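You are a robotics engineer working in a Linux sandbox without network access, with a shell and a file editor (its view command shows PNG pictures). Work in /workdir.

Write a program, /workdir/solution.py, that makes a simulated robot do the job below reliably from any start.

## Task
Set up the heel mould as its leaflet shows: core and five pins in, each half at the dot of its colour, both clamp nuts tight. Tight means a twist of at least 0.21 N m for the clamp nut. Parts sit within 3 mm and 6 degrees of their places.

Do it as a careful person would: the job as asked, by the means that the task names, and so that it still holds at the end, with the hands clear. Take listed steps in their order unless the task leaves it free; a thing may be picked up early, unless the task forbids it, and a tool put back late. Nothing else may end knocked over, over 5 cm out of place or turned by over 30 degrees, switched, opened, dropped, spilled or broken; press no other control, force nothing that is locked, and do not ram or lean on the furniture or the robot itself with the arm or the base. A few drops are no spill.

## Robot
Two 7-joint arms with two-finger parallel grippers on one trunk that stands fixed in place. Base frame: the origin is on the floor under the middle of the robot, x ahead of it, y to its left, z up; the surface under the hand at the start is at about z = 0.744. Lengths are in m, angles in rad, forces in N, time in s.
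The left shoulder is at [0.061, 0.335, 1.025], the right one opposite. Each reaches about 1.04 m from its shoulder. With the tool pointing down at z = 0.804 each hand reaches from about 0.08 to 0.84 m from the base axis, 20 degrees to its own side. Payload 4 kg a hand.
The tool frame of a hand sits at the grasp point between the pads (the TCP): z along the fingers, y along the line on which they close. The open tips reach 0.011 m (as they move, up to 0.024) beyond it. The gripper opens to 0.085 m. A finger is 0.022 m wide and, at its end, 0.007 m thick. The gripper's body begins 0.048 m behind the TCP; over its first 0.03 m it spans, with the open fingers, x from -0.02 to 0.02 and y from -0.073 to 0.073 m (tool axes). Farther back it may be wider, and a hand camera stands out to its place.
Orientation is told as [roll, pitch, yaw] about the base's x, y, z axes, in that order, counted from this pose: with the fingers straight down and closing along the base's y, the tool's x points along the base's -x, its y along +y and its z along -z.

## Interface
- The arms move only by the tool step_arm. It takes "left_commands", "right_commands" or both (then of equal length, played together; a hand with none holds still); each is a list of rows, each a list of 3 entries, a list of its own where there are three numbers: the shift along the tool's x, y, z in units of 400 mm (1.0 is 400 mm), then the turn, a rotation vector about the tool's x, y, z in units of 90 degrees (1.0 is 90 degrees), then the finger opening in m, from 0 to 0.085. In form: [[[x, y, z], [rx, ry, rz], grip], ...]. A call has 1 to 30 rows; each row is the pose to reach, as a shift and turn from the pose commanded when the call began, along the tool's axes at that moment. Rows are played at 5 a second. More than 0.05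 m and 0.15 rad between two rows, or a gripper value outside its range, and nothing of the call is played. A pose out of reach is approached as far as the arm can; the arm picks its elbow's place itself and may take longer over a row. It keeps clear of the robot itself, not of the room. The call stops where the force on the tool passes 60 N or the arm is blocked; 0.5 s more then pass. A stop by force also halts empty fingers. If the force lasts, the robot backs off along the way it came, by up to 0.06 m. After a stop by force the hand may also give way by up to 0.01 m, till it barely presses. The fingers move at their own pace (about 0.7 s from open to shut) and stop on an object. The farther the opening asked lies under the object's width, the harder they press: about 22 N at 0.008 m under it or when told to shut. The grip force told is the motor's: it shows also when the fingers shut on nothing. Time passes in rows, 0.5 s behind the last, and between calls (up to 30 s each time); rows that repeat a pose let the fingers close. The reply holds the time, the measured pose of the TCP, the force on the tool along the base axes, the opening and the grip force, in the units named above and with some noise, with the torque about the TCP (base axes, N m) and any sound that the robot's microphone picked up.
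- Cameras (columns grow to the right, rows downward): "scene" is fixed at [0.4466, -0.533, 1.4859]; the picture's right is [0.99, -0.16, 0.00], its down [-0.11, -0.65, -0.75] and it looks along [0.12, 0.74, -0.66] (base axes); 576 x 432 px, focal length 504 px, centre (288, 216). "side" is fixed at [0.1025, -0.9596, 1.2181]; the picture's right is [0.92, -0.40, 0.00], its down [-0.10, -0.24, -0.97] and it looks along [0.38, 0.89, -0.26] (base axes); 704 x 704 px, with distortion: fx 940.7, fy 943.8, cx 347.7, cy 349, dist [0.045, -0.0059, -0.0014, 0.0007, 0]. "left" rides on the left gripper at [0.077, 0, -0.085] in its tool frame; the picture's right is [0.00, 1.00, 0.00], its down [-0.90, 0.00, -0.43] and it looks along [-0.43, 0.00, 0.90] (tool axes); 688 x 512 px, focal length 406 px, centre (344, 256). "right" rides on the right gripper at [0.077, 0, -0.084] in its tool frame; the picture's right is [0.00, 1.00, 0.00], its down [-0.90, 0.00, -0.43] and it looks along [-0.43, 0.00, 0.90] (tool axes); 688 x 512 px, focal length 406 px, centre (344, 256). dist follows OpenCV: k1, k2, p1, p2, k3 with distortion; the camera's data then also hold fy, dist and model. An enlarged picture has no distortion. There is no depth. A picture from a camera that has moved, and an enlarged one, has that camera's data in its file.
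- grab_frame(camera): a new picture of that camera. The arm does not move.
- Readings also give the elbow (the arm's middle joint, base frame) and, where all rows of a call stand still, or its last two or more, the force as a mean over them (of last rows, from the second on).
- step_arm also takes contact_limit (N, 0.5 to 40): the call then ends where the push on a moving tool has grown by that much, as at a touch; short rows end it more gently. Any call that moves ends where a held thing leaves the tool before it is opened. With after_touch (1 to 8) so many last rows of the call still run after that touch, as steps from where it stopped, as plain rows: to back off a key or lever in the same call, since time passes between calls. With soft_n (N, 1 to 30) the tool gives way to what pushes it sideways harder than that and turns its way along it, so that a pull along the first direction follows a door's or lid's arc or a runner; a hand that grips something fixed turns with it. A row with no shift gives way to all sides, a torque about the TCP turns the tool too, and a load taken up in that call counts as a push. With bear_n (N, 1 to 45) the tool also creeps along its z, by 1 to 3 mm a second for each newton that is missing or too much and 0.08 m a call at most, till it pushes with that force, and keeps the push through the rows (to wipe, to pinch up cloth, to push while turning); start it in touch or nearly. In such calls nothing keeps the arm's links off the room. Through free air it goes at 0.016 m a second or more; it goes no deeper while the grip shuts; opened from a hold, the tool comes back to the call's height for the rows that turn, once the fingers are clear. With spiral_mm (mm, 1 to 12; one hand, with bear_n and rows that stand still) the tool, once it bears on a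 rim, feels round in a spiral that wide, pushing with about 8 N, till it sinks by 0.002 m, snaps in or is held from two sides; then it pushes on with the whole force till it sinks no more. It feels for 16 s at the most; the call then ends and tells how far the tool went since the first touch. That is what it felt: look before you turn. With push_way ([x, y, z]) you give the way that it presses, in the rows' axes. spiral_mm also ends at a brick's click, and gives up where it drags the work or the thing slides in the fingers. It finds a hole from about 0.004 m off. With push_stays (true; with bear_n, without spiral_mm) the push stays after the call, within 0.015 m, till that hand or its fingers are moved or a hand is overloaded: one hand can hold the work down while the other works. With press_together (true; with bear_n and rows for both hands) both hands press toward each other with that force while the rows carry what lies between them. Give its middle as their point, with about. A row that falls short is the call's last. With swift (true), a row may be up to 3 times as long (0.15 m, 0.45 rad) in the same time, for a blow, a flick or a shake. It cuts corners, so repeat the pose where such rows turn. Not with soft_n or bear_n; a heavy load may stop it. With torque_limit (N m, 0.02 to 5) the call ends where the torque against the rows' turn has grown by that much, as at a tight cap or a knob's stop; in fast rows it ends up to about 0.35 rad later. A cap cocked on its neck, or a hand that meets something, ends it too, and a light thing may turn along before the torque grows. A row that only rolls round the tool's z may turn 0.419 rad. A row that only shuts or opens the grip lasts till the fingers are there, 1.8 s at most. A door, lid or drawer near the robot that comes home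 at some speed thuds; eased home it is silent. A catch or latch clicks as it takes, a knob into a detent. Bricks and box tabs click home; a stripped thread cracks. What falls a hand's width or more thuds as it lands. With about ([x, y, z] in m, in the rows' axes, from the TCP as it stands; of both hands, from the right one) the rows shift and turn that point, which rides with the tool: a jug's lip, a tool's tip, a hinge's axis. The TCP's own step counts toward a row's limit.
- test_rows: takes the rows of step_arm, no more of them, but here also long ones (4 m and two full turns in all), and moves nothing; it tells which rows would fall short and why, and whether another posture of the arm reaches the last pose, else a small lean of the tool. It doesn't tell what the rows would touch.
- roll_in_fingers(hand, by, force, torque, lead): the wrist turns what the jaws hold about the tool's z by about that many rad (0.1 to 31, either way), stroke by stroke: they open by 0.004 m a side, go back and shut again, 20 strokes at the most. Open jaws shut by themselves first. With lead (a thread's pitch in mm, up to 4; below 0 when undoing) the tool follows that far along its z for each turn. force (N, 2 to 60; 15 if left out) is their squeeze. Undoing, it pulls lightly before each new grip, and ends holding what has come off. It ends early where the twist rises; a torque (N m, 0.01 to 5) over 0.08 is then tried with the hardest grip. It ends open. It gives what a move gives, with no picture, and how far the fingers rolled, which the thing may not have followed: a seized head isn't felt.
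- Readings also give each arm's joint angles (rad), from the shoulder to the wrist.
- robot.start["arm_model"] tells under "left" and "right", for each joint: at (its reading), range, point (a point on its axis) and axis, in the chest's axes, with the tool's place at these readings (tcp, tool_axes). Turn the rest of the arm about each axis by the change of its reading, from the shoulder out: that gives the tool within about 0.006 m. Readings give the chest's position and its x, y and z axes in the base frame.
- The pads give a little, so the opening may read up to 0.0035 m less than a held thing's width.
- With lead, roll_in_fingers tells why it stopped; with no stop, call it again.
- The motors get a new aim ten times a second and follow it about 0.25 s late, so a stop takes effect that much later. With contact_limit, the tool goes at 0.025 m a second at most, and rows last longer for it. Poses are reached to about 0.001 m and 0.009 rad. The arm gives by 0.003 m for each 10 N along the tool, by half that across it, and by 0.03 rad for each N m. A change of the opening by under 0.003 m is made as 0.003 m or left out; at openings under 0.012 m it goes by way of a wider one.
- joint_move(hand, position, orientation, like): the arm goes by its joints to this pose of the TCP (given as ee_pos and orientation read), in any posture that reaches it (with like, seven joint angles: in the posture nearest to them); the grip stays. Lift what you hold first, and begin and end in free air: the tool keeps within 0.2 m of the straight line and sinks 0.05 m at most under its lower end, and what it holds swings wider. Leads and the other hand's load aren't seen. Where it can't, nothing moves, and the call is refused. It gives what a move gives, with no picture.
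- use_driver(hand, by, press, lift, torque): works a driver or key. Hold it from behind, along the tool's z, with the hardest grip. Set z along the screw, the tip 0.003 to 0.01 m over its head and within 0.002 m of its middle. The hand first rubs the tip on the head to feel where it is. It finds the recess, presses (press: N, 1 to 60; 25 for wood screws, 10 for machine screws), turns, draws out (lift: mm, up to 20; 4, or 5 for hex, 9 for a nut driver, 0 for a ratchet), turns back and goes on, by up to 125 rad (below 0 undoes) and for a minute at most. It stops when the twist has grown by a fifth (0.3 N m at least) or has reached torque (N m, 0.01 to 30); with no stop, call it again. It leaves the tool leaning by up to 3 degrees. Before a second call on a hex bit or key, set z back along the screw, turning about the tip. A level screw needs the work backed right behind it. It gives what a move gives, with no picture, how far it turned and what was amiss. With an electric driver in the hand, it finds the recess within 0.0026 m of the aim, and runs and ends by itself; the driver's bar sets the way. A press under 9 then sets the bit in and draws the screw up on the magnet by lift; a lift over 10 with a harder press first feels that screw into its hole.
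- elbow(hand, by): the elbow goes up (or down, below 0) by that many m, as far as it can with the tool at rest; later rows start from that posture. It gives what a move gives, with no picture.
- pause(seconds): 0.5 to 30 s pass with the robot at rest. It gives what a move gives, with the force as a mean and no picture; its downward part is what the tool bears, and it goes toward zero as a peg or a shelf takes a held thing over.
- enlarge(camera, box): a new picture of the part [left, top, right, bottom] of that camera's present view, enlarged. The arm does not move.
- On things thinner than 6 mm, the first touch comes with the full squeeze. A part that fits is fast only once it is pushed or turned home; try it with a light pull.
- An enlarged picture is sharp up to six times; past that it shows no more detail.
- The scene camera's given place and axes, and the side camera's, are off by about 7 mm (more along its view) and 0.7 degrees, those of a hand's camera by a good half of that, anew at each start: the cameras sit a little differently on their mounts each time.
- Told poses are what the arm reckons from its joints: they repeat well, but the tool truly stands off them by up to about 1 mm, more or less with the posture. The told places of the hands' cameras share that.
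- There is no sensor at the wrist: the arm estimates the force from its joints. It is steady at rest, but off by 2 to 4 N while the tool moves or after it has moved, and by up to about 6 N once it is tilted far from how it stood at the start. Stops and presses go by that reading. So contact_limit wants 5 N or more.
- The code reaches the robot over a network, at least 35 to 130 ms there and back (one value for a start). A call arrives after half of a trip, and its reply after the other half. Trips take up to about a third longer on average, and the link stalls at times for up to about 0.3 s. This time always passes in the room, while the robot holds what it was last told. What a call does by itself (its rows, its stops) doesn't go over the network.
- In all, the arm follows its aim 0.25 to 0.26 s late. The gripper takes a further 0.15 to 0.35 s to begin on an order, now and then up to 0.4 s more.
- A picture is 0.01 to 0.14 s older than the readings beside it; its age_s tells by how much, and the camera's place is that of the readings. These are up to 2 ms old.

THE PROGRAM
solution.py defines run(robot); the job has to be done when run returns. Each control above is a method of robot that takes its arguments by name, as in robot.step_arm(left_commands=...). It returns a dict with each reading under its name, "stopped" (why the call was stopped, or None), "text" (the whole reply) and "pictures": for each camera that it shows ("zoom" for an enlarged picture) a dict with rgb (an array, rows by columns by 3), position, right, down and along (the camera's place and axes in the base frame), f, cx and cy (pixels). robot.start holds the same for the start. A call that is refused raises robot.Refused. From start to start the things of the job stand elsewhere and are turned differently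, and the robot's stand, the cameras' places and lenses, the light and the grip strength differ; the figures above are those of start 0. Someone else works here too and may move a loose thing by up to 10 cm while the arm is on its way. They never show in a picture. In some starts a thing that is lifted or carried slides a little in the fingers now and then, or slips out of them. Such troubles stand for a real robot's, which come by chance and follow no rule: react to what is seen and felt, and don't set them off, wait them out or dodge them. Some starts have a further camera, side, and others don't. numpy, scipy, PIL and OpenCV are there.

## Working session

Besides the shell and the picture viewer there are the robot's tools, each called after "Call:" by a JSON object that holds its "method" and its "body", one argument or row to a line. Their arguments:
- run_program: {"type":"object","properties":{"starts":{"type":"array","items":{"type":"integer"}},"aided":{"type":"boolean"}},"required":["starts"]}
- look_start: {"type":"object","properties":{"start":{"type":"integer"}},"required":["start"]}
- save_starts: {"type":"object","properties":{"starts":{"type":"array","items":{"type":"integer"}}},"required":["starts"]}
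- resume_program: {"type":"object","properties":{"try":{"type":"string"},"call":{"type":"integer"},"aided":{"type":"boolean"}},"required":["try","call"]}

Start 0 reads:
t: 0.0
left_ee_pos: [0.4996, 0.4007, 1.046]
left_orientation: [0.0, 0.0, 0.0]
left_force: [0.0, 0.0, 0.0]
left_moment: [0.0, 0.0, 0.0]
left_grip_width: 0.0851
left_finger_force: 0.0
left_joint angles: [0.232, 0.358, 0.572, 1.466, -0.194, 1.375, -2.793]
left_elbow: [0.2081, 0.3011, 1.418]
right_ee_pos: [0.4485, -0.0994, 1.1159]
right_orientation: [0.0, 0.0, 0.0]
right_force: [0.0, 0.0, 0.0]
right_moment: [0.0, 0.0, 0.0]
right_grip_width: 0.0851
right_finger_force: 0.0
right_joint angles: [0.276, 0.363, -0.403, 1.218, 0.14, 1.587, 2.489]
right_elbow: [0.2028, -0.2962, 1.419]
chest position: [-0.0001, 0.0001, 1.0249]
chest axes: [[1.0, -0.0003, 0.0], [0.0003, 1.0, 0.0], [0.0, 0.0, 1.0]]
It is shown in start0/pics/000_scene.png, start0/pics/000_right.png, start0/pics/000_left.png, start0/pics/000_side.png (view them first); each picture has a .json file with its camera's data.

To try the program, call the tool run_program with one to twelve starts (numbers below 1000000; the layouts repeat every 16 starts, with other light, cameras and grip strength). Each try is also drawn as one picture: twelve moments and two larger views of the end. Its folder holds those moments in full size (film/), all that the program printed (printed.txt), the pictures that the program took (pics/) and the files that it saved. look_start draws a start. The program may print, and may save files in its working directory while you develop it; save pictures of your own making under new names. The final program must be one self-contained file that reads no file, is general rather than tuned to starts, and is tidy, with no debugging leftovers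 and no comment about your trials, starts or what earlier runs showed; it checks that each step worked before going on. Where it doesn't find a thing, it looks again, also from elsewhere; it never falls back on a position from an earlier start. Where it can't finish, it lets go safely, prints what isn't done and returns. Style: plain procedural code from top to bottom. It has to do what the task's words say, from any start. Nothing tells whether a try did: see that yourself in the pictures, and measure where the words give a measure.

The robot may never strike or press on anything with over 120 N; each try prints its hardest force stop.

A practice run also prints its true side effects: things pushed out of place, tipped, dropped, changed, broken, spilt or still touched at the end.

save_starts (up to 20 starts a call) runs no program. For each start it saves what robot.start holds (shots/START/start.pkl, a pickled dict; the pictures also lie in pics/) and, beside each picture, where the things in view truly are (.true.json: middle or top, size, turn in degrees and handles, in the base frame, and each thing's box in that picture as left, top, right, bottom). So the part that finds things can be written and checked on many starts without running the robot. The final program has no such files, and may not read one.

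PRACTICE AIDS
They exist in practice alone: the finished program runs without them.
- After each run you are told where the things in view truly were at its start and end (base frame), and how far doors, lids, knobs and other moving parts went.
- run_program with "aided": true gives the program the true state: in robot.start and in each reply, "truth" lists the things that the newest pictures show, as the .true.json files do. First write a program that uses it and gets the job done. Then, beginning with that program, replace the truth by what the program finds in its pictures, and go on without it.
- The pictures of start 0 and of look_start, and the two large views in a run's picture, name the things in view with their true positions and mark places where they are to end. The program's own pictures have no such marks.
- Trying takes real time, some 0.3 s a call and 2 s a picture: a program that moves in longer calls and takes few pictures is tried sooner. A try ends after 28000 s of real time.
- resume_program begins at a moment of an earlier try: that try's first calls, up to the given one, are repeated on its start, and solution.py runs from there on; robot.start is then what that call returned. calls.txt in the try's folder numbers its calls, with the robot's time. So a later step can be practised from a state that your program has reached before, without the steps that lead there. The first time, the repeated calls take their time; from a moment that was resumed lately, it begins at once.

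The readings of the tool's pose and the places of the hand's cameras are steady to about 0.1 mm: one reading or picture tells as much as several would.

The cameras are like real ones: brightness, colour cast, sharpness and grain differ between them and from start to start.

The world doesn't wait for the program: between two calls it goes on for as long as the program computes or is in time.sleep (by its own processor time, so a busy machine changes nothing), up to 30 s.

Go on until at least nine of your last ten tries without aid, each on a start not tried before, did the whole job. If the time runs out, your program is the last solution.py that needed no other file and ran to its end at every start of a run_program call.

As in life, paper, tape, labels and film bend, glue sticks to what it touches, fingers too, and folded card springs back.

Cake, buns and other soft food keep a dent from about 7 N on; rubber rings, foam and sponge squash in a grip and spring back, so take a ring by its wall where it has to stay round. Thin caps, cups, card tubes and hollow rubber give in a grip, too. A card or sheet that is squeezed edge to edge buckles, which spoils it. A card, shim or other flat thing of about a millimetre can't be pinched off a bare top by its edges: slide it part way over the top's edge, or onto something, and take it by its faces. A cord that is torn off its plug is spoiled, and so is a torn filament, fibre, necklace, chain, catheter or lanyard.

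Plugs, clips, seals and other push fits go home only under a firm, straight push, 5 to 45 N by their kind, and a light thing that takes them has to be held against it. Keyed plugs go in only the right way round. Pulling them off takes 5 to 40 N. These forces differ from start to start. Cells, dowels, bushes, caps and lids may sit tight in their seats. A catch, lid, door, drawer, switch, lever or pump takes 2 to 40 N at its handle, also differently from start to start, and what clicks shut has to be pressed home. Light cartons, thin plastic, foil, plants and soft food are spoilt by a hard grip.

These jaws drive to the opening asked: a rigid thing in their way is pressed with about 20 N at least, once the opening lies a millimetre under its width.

```bash
cd /workdir; ls -laR . | head -50; for f in start0/pics/*.json; do echo $f; cat $f; echo; done; nproc; free -g; python3 -V
```

```text
.:
total 16
drwxr-xr-x  4 agent agent 4096 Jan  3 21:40 .
drwxr-xr-x 22 root  root  4096 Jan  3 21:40 ..
drwxr-xr-x  2 agent agent 4096 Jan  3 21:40 pics
drwxr-xr-x  3 agent agent 4096 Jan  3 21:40 start0

./pics:
total 8
drwxr-xr-x 2 agent agent 4096 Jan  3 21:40 .
drwxr-xr-x 4 agent agent 4096 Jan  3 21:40 ..

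./start0:
total 12
drwxr-xr-x 3 agent agent 4096 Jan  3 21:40 .
drwxr-xr-x 4 agent agent 4096 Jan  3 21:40 ..
drwxr-xr-x 2 agent agent 4096 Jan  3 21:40 pics

./start0/pics:
total 1888
drwxr-xr-x 2 agent agent   4096 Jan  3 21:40 .
drwxr-xr-x 3 agent agent   4096 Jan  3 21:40 ..
-rw-r--r-- 1 agent agent    197 Jan  1  1970 000_left.json
-rw-r--r-- 1 agent agent 454327 Jan  1  1970 000_left.png
-rw-r--r-- 1 agent agent    197 Jan  1  1970 000_right.json
-rw-r--r-- 1 agent agent 452026 Jan  1  1970 000_right.png
-rw-r--r-- 1 agent agent    198 Jan  1  1970 000_scene.json
-rw-r--r-- 1 agent agent 360786 Jan  1  1970 000_scene.png
-rw-r--r-- 1 agent agent    277 Jan  1  1970 000_side.json
-rw-r--r-- 1 agent agent 632608 Jan  1  1970 000_side.png
start0/pics/000_left.json
{"position": [0.4231, 0.4006, 1.1305], "right": [0.0005, 1.0, -0.0002], "down": [0.9028, -0.0004, 0.4302], "along": [0.4302, -0.0004, -0.9028], "f": 405.9, "cx": 344.0, "cy": 256.0, "age_s": 0.038}
start0/pics/000_right.json
{"position": [0.3724, -0.0995, 1.1999], "right": [-0.0001, 1.0, 0.0004], "down": [0.9024, -0.0001, 0.4307], "along": [0.4307, 0.0004, -0.9024], "f": 405.9, "cx": 344.0, "cy": 256.0, "age_s": 0.048}
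start0/pics/000_scene.json
{"position": [0.4466, -0.533, 1.4859], "right": [0.9872, -0.1597, 0.0], "down": [-0.1059, -0.6549, -0.7483], "along": [0.1195, 0.7387, -0.6634], "f": 504.1, "cx": 288.0, "cy": 216.0, "age_s": 0.089}
start0/pics/000_side.json
{"position": [0.1025, -0.9596, 1.2181], "right": [0.9177, -0.3972, 0.0], "down": [-0.1028, -0.2376, -0.9659], "along": [0.3837, 0.8864, -0.2589], "f": 940.7, "cx": 347.7, "cy": 349.0, "fy": 943.8, "dist": [0.045, -0.0059, -0.0014, 0.0007, 0], "model": "radial", "age_s": 0.088}
2
               total        used        free      shared  buff/cache   available
Mem:               3           0           3           0           0           3
Swap:              0           0           0
Python 3.13.15
```

View /workdir/start0/pics/000_scene.png

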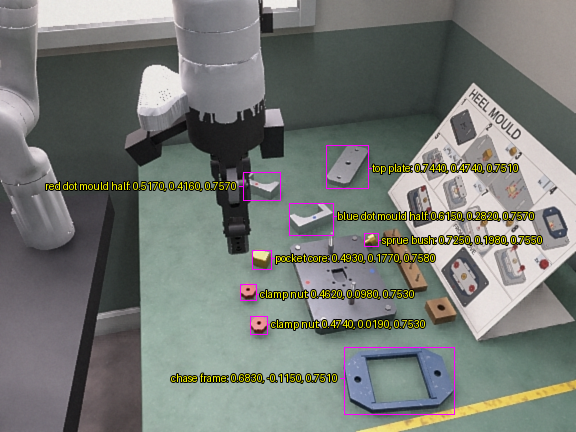

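View /workdir/start0/pics/000_right.png

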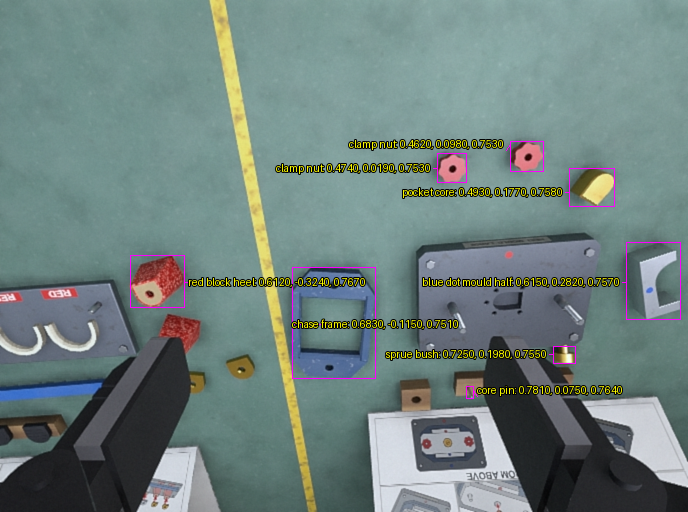

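View /workdir/start0/pics/000_left.png

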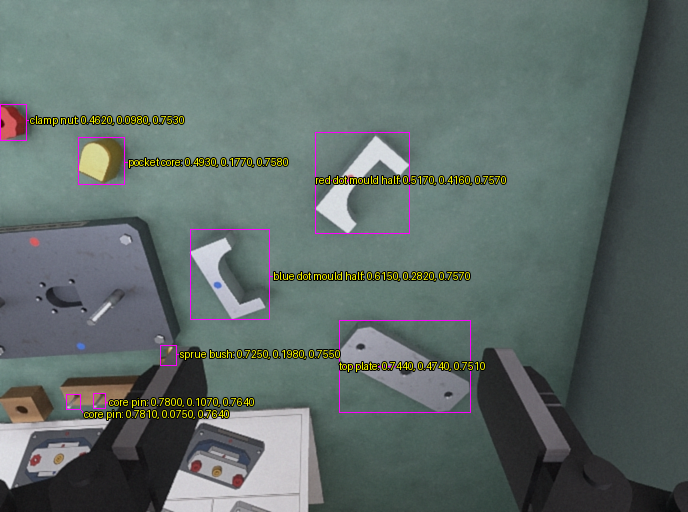

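View /workdir/start0/pics/000_side.png

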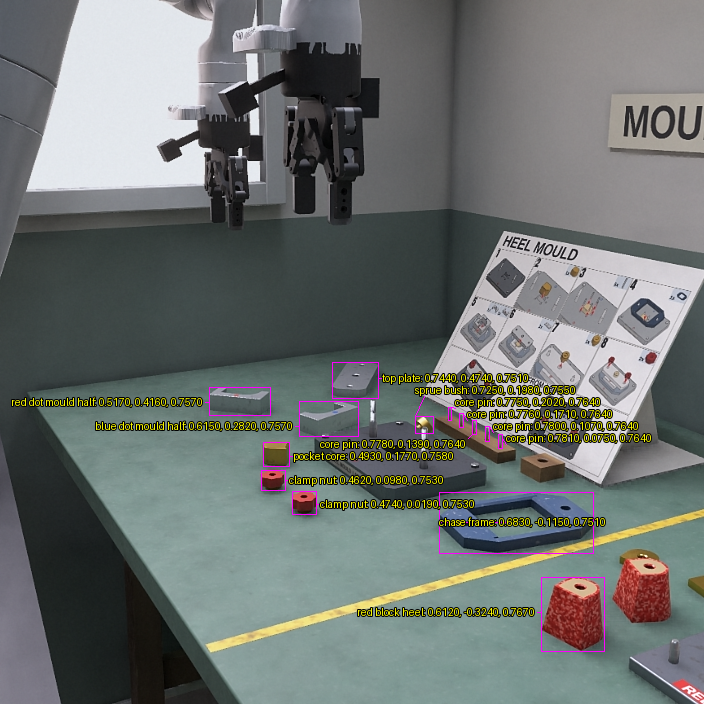

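Call:
{"method": "save_starts", "body": {
  "starts": [0,1,2,3,4,5,6,7,8,9,10,11,12,13,14,15]
}}

```text
shots/0: start.pkl, pics/000_scene.true.json, pics/000_right.true.json, pics/000_left.true.json, pics/000_side.true.json
shots/1: start.pkl, pics/000_scene.true.json, pics/000_right.true.json, pics/000_left.true.json, pics/000_side.true.json
shots/2: start.pkl, pics/000_scene.true.json, pics/000_right.true.json, pics/000_left.true.json, pics/000_side.true.json
shots/3: start.pkl, pics/000_scene.true.json, pics/000_right.true.json, pics/000_left.true.json, pics/000_side.true.json
shots/4: start.pkl, pics/000_scene.true.json, pics/000_right.true.json, pics/000_left.true.json, pics/000_side.true.json
shots/5: start.pkl, pics/000_scene.true.json, pics/000_right.true.json, pics/000_left.true.json, pics/000_side.true.json
shots/6: start.pkl, pics/000_scene.true.json, pics/000_right.true.json, pics/000_left.true.json, pics/000_side.true.json
shots/7: start.pkl, pics/000_scene.true.json, pics/000_right.true.json, pics/000_left.true.json, pics/000_side.true.json
shots/8: start.pkl, pics/000_scene.true.json, pics/000_right.true.json, pics/000_left.true.json, pics/000_side.true.json
shots/9: start.pkl, pics/000_scene.true.json, pics/000_right.true.json, pics/000_left.true.json, pics/000_side.true.json
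shots/10: start.pkl, pics/000_scene.true.json, pics/000_right.true.json, pics/000_left.true.json, pics/000_side.true.json
shots/11: start.pkl, pics/000_scene.true.json, pics/000_right.true.json, pics/000_left.true.json, pics/000_side.true.json
shots/12: start.pkl, pics/000_scene.true.json, pics/000_right.true.json, pics/000_left.true.json, pics/000_side.true.json
shots/13: start.pkl, pics/000_scene.true.json, pics/000_right.true.json, pics/000_left.true.json, pics/000_side.true.json
shots/14: start.pkl, pics/000_scene.true.json, pics/000_right.true.json, pics/000_left.true.json, pics/000_side.true.json
shots/15: start.pkl, pics/000_scene.true.json, pics/000_right.true.json, pics/000_left.true.json, pics/000_side.true.json
```

```bash
cd /workdir; ls shots/0 shots/0/pics; for c in scene right left side; do echo $c; cat shots/0/pics/000_$c.true.json; echo; done; python3 -c "
import pickle
d=pickle.load(open('shots/0/start.pkl','rb'))
for k,v in d.items():
    if k=='pictures':
        for c,p in v.items(): print(c,{a:(b if a!='rgb' else b.shape) for a,b in p.items()})
    else: print(k,v)
"; pip list 2>/dev/null
```

```text
shots/0:
pics
start.pkl

shots/0/pics:
000_left.json
000_left.png
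000_left.true.json
000_right.json
000_right.png
000_right.true.json
000_scene.json
000_scene.png
000_scene.true.json
000_side.json
000_side.png
000_side.true.json
scene
{"time_s": 0.0, "things": [{"name": "pocket core", "centre": [0.493, 0.177, 0.758], "size": [0.035, 0.026, 0.026], "yaw": 151.0, "tilt": 0, "foot_top_z": [0.744, 0.771], "box": [252, 250, 271, 269]}, {"name": "core pin", "centre": [0.775, 0.202, 0.764], "size": [0.004, 0.004, 0.03], "yaw": -87.0, "tilt": 0, "foot_top_z": [0.749, 0.779]}, {"name": "core pin", "centre": [0.776, 0.171, 0.764], "size": [0.004, 0.004, 0.03], "yaw": -87.0, "tilt": 0, "foot_top_z": [0.749, 0.779]}, {"name": "core pin", "centre": [0.778, 0.139, 0.764], "size": [0.004, 0.004, 0.03], "yaw": -87.0, "tilt": 0, "foot_top_z": [0.749, 0.779]}, {"name": "core pin", "centre": [0.78, 0.107, 0.764], "size": [0.004, 0.004, 0.03], "yaw": -87.0, "tilt": 0, "foot_top_z": [0.749, 0.779]}, {"name": "core pin", "centre": [0.781, 0.075, 0.764], "size": [0.004, 0.004, 0.03], "yaw": -87.0, "tilt": 0, "foot_top_z": [0.749, 0.779]}, {"name": "chase frame", "centre": [0.683, -0.115, 0.751], "size": [0.164, 0.104, 0.013], "yaw": -4.0, "tilt": 0, "foot_top_z": [0.744, 0.757], "box": [344, 347, 454, 414]}, {"name": "red dot mould half", "centre": [0.517, 0.416, 0.757], "size": [0.086, 0.04, 0.026], "yaw": -39.0, "tilt": 0, "foot_top_z": [0.744, 0.77], "box": [243, 172, 280, 200]}, {"name": "blue dot mould half", "centre": [0.615, 0.282, 0.757], "size": [0.086, 0.04, 0.026], "yaw": -158.0, "tilt": 0, "foot_top_z": [0.744, 0.77], "box": [289, 203, 333, 235]}, {"name": "top plate", "centre": [0.744, 0.474, 0.751], "size": [0.164, 0.058, 0.014], "yaw": 57.0, "tilt": 0, "foot_top_z": [0.744, 0.758], "box": [326, 145, 368, 188]}, {"name": "sprue bush", "centre":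 [0.725, 0.198, 0.755], "size": [0.026, 0.026, 0.026], "yaw": 99.0, "tilt": 61, "foot_top_z": [0.735, 0.775], "box": [364, 233, 378, 246]}, {"name": "clamp nut", "centre": [0.462, 0.098, 0.753], "size": [0.03, 0.029, 0.018], "yaw": 144.0, "tilt": 0, "foot_top_z": [0.744, 0.762], "box": [240, 284, 256, 300]}, {"name": "clamp nut", "centre": [0.474, 0.019, 0.753], "size": [0.03, 0.029, 0.018], "yaw": 29.0, "tilt": 0, "foot_top_z": [0.744, 0.762], "box": [250, 316, 267, 334]}, {"name": "red block heel", "centre": [0.612, -0.324, 0.767], "size": [0.046, 0.047, 0.045], "yaw": -73.0, "tilt": 0, "foot_top_z": [0.744, 0.789]}]}
right
{"time_s": 0.0, "things": [{"name": "pocket core", "centre": [0.493, 0.177, 0.758], "size": [0.035, 0.026, 0.026], "yaw": 151.0, "tilt": 0, "foot_top_z": [0.744, 0.771], "box": [569, 168, 614, 206]}, {"name": "core pin", "centre": [0.775, 0.202, 0.764], "size": [0.004, 0.004, 0.03], "yaw": -87.0, "tilt": 0, "foot_top_z": [0.749, 0.779]}, {"name": "core pin", "centre": [0.776, 0.171, 0.764], "size": [0.004, 0.004, 0.03], "yaw": -87.0, "tilt": 0, "foot_top_z": [0.749, 0.779]}, {"name": "core pin", "centre": [0.778, 0.139, 0.764], "size": [0.004, 0.004, 0.03], "yaw": -87.0, "tilt": 0, "foot_top_z": [0.749, 0.779]}, {"name": "core pin", "centre": [0.78, 0.107, 0.764], "size": [0.004, 0.004, 0.03], "yaw": -87.0, "tilt": 0, "foot_top_z": [0.749, 0.779]}, {"name": "core pin", "centre": [0.781, 0.075, 0.764], "size": [0.004, 0.004, 0.03], "yaw": -87.0, "tilt": 0, "foot_top_z": [0.749, 0.779], "box": [466, 386, 473, 398]}, {"name": "chase frame", "centre": [0.683, -0.115, 0.751], "size": [0.164, 0.104, 0.013], "yaw": -4.0, "tilt": 0, "foot_top_z": [0.744, 0.757], "box": [292, 267, 375, 378]}, {"name": "red dot mould half", "centre": [0.517, 0.416, 0.757], "size":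 [0.086, 0.04, 0.026], "yaw": -39.0, "tilt": 0, "foot_top_z": [0.744, 0.77]}, {"name": "blue dot mould half", "centre": [0.615, 0.282, 0.757], "size": [0.086, 0.04, 0.026], "yaw": -158.0, "tilt": 0, "foot_top_z": [0.744, 0.77], "box": [626, 242, 680, 319]}, {"name": "top plate", "centre": [0.744, 0.474, 0.751], "size": [0.164, 0.058, 0.014], "yaw": 57.0, "tilt": 0, "foot_top_z": [0.744, 0.758]}, {"name": "sprue bush", "centre": [0.725, 0.198, 0.755], "size": [0.026, 0.026, 0.026], "yaw": 99.0, "tilt": 61, "foot_top_z": [0.735, 0.775], "box": [553, 346, 575, 363]}, {"name": "clamp nut", "centre": [0.462, 0.098, 0.753], "size": [0.03, 0.029, 0.018], "yaw": 144.0, "tilt": 0, "foot_top_z": [0.744, 0.762], "box": [510, 141, 543, 171]}, {"name": "clamp nut", "centre": [0.474, 0.019, 0.753], "size": [0.03, 0.029, 0.018], "yaw": 29.0, "tilt": 0, "foot_top_z": [0.744, 0.762], "box": [437, 153, 466, 182]}, {"name": "red block heel", "centre": [0.612, -0.324, 0.767], "size": [0.046, 0.047, 0.045], "yaw": -73.0, "tilt": 0, "foot_top_z": [0.744, 0.789], "box": [130, 255, 184, 307]}]}
left
{"time_s": 0.0, "things": [{"name": "pocket core", "centre": [0.493, 0.177, 0.758], "size": [0.035, 0.026, 0.026], "yaw": 151.0, "tilt": 0, "foot_top_z": [0.744, 0.771], "box": [78, 137, 124, 184]}, {"name": "core pin", "centre": [0.775, 0.202, 0.764], "size": [0.004, 0.004, 0.03], "yaw": -87.0, "tilt": 0, "foot_top_z": [0.749, 0.779]}, {"name": "core pin", "centre": [0.776, 0.171, 0.764], "size": [0.004, 0.004, 0.03], "yaw": -87.0, "tilt": 0, "foot_top_z": [0.749, 0.779]}, {"name": "core pin", "centre": [0.778, 0.139, 0.764], "size": [0.004, 0.004, 0.03], "yaw": -87.0, "tilt": 0, "foot_top_z": [0.749, 0.779]}, {"name": "core pin", "centre": [0.78, 0.107, 0.764], "size": [0.004, 0.004, 0.03], "yaw":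 -87.0, "tilt": 0, "foot_top_z": [0.749, 0.779], "box": [93, 393, 105, 408]}, {"name": "core pin", "centre": [0.781, 0.075, 0.764], "size": [0.004, 0.004, 0.03], "yaw": -87.0, "tilt": 0, "foot_top_z": [0.749, 0.779], "box": [66, 394, 80, 409]}, {"name": "chase frame", "centre": [0.683, -0.115, 0.751], "size": [0.164, 0.104, 0.013], "yaw": -4.0, "tilt": 0, "foot_top_z": [0.744, 0.757]}, {"name": "red dot mould half", "centre": [0.517, 0.416, 0.757], "size": [0.086, 0.04, 0.026], "yaw": -39.0, "tilt": 0, "foot_top_z": [0.744, 0.77], "box": [315, 132, 409, 233]}, {"name": "blue dot mould half", "centre": [0.615, 0.282, 0.757], "size": [0.086, 0.04, 0.026], "yaw": -158.0, "tilt": 0, "foot_top_z": [0.744, 0.77], "box": [190, 229, 269, 319]}, {"name": "top plate", "centre": [0.744, 0.474, 0.751], "size": [0.164, 0.058, 0.014], "yaw": 57.0, "tilt": 0, "foot_top_z": [0.744, 0.758], "box": [339, 320, 470, 412]}, {"name": "sprue bush", "centre": [0.725, 0.198, 0.755], "size": [0.026, 0.026, 0.026], "yaw": 99.0, "tilt": 61, "foot_top_z": [0.735, 0.775], "box": [160, 345, 176, 365]}, {"name": "clamp nut", "centre": [0.462, 0.098, 0.753], "size": [0.03, 0.029, 0.018], "yaw": 144.0, "tilt": 0, "foot_top_z": [0.744, 0.762], "box": [0, 104, 26, 140]}, {"name": "clamp nut", "centre": [0.474, 0.019, 0.753], "size": [0.03, 0.029, 0.018], "yaw": 29.0, "tilt": 0, "foot_top_z": [0.744, 0.762]}, {"name": "red block heel", "centre": [0.612, -0.324, 0.767], "size": [0.046, 0.047, 0.045], "yaw": -73.0, "tilt": 0, "foot_top_z": [0.744, 0.789]}]}
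side
{"time_s": 0.0, "things": [{"name": "pocket core", "centre": [0.493, 0.177, 0.758], "size": [0.035, 0.026, 0.026], "yaw": 151.0, "tilt": 0, "foot_top_z": [0.744, 0.771], "box": [263, 442, 289, 466]}, {"name": "core pin", "centre": [0.775, 0.202, 0.764], "size": [0.004, 0.004, 0.03], "yaw": -87.0, "tilt": 0, "foot_top_z": [0.749, 0.779], "box": [448, 407, 451, 420]}, {"name": "core pin", "centre": [0.776, 0.171, 0.764], "size": [0.004, 0.004, 0.03], "yaw": -87.0, "tilt": 0, "foot_top_z": [0.749, 0.779], "box": [459, 413, 463, 427]}, {"name": "core pin", "centre": [0.778, 0.139, 0.764], "size": [0.004, 0.004, 0.03], "yaw": -87.0, "tilt": 0, "foot_top_z": [0.749, 0.779], "box": [472, 420, 476, 434]}, {"name": "core pin", "centre": [0.78, 0.107, 0.764], "size": [0.004, 0.004, 0.03], "yaw": -87.0, "tilt": 0, "foot_top_z": [0.749, 0.779], "box": [485, 426, 489, 441]}, {"name": "core pin", "centre": [0.781, 0.075, 0.764], "size": [0.004, 0.004, 0.03], "yaw": -87.0, "tilt": 0, "foot_top_z": [0.749, 0.779], "box": [498, 434, 502, 448]}, {"name": "chase frame", "centre": [0.683, -0.115, 0.751], "size": [0.164, 0.104, 0.013], "yaw": -4.0, "tilt": 0, "foot_top_z": [0.744, 0.757], "box": [439, 492, 593, 553]}, {"name": "red dot mould half", "centre": [0.517, 0.416, 0.757], "size": [0.086, 0.04, 0.026], "yaw": -39.0, "tilt": 0, "foot_top_z": [0.744, 0.77], "box": [209, 387, 270, 415]}, {"name": "blue dot mould half", "centre": [0.615, 0.282, 0.757], "size": [0.086, 0.04, 0.026], "yaw": -158.0, "tilt": 0, "foot_top_z": [0.744, 0.77], "box": [299, 401, 358, 436]}, {"name": "top plate", "centre": [0.744, 0.474, 0.751], "size": [0.164, 0.058, 0.014], "yaw": 57.0, "tilt": 0, "foot_top_z": [0.744, 0.758], "box": [332, 362, 378, 398]}, {"name": "sprue bush", "centre": [0.725, 0.198, 0.755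], "size": [0.026, 0.026, 0.026], "yaw": 99.0, "tilt": 61, "foot_top_z": [0.735, 0.775], "box": [415, 416, 433, 433]}, {"name": "clamp nut", "centre": [0.462, 0.098, 0.753], "size": [0.03, 0.029, 0.018], "yaw": 144.0, "tilt": 0, "foot_top_z": [0.744, 0.762], "box": [261, 470, 285, 490]}, {"name": "clamp nut", "centre": [0.474, 0.019, 0.753], "size": [0.03, 0.029, 0.018], "yaw": 29.0, "tilt": 0, "foot_top_z": [0.744, 0.762], "box": [292, 491, 316, 514]}, {"name": "red block heel", "centre": [0.612, -0.324, 0.767], "size": [0.046, 0.047, 0.045], "yaw": -73.0, "tilt": 0, "foot_top_z": [0.744, 0.789], "box": [541, 577, 604, 651]}]}
stopped None
text t: 0.0
left_ee_pos: [0.4996, 0.4007, 1.046]
left_orientation: [0.0, 0.0, 0.0]
left_force: [0.0, 0.0, 0.0]
left_moment: [0.0, 0.0, 0.0]
left_grip_width: 0.0851
left_finger_force: 0.0
left_joint angles: [0.232, 0.358, 0.572, 1.466, -0.194, 1.375, -2.793]
left_elbow: [0.2081, 0.3011, 1.418]
right_ee_pos: [0.4485, -0.0994, 1.1159]
right_orientation: [0.0, 0.0, 0.0]
right_force: [0.0, 0.0, 0.0]
right_moment: [0.0, 0.0, 0.0]
right_grip_width: 0.0851
right_finger_force: 0.0
right_joint angles: [0.276, 0.363, -0.403, 1.218, 0.14, 1.587, 2.489]
right_elbow: [0.2028, -0.2962, 1.419]
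chest position: [-0.0001, 0.0001, 1.0249]
chest axes: [[1.0, -0.0003, 0.0], [0.0003, 1.0, 0.0], [0.0, 0.0, 1.0]]
t 0.0
left_ee_pos [0.4996, 0.4007, 1.046]
left_orientation [0.0, 0.0, 0.0]
left_force [0.0, 0.0, 0.0]
left_moment [0.0, 0.0, 0.0]
left_grip_width 0.0851
left_finger_force 0.0
left_joint angles [0.232, 0.358, 0.572, 1.466, -0.194, 1.375, -2.793]
left_elbow [0.2081, 0.3011, 1.418]
right_ee_pos [0.4485, -0.0994, 1.1159]
right_orientation [0.0, 0.0, 0.0]
right_force [0.0, 0.0, 0.0]
right_moment [0.0, 0.0, 0.0]
right_grip_width 0.0851
right_finger_force 0.0
right_joint angles [0.276, 0.363, -0.403, 1.218, 0.14, 1.587, 2.489]
right_elbow [0.2028, -0.2962, 1.419]
chest position [-0.0001, 0.0001, 1.0249]
chest axes [[1.0, -0.0003, 0.0], [0.0003, 1.0, 0.0], [0.0, 0.0, 1.0]]
scene {'position': array([ 0.4466, -0.533 ,  1.4859]), 'right': array([ 0.9872, -0.1597,  0.    ]), 'down': array([-0.1059, -0.6549, -0.7483]), 'along': array([ 0.1195,  0.7387, -0.6634]), 'f': 504.1, 'cx': 288.0, 'cy': 216.0, 'age_s': 0.089, 'rgb': (432, 576, 3)}
right {'position': array([ 0.3724, -0.0995,  1.1999]), 'right': array([-1.e-04,  1.e+00,  4.e-04]), 'down': array([ 9.024e-01, -1.000e-04,  4.307e-01]), 'along': array([ 4.307e-01,  4.000e-04, -9.024e-01]), 'f': 405.9, 'cx': 344.0, 'cy': 256.0, 'age_s': 0.048, 'rgb': (512, 688, 3)}
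left {'position': array([0.4231, 0.4006, 1.1305]), 'right': array([ 5.e-04,  1.e+00, -2.e-04]), 'down': array([ 9.028e-01, -4.000e-04,  4.302e-01]), 'along': array([ 4.302e-01, -4.000e-04, -9.028e-01]), 'f': 405.9, 'cx': 344.0, 'cy': 256.0, 'age_s': 0.038, 'rgb': (512, 688, 3)}
side {'position': array([ 0.1025, -0.9596,  1.2181]), 'right': array([ 0.9177, -0.3972,  0.    ]), 'down': array([-0.1028, -0.2376, -0.9659]), 'along': array([ 0.3837,  0.8864, -0.2589]), 'f': 940.7, 'cx': 347.7, 'cy': 349.0, 'fy': 943.8, 'dist': array([ 0.045 , -0.0059, -0.0014,  0.0007,  0.    ]), 'model': 'radial', 'age_s': 0.088, 'rgb': (704, 704, 3)}
arm_model {'left': {'at': [0.23265, 0.35709, 0.57282, 1.46608, -0.19408, 1.37584, -2.79253], 'range': [[-3.05433, 3.05433], [-2.19911, 2.19911], [-3.05433, 3.05433], [0.03491, 2.53073], [-3.05433, 3.05433], [-2.04204, 2.04204], [-3.05433, 3.05433]], 'point': [[0.06, 0.33, -0.1284], [0.0612, 0.3352, 0.0], [0.1343, 0.3245, 0.1971], [0.2078, 0.3015, 0.393], [0.4018, 0.3655, 0.3513], [0.4995, 0.4009, 0.3307], [0.4995, 0.4007, 0.1633]], 'axis': [[0.0, 0.0, -1.0], [0.2306, 0.973, 0.0], [0.3402, -0.0806, 0.9369], [-0.3002, 0.9349, 0.1895], [0.9218, 0.3354, -0.1942], [-0.3419, 0.9397, 0.0002], [-0.0005, 0.0001, -1.0]], 'slides': [False, False, False, False, False, False, False], 'tcp': [0.4994, 0.4007, 0.0212], 'tool_axes': [[-1.0, 0.0002, 0.0005], [0.0002, 1.0, 0.0001], [-0.0005, 0.0001, -1.0]]}, 'right': {'at': [0.27524, 0.36268, -0.40317, 1.21772, 0.1391, 1.58738, 2.48954], 'range': [[-3.05433, 3.05433], [-2.19911, 2.19911], [-3.05433, 3.05433], [0.03491, 2.53073], [-3.05433, 3.05433], [-2.04204, 2.04204], [-3.05433, 3.05433]], 'point': [[0.06, -0.33, -0.1284], [0.0615, -0.3352, 0.0], [0.135, -0.321, 0.1967], [0.203, -0.2957, 0.3943], [0.3648, -0.1642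, 0.3987], [0.4488, -0.0998, 0.4006], [0.4487, -0.0995, 0.2331]], 'axis': [[0.0, 0.0, 1.0], [-0.2718, 0.9624, 0.0], [-0.3414, -0.0964, -0.935], [-0.603, 0.7855, 0.1391], [-0.7946, -0.6069, -0.0171], [-0.607, 0.7947, 0.0006], [-0.0001, -0.0008, 1.0]], 'slides': [False, False, False, False, False, False, False], 'tcp': [0.4488, -0.0994, 0.0911], 'tool_axes': [[-1.0, -0.0002, -0.0001], [-0.0002, 1.0, 0.0008], [0.0001, 0.0008, -1.0]]}}
```

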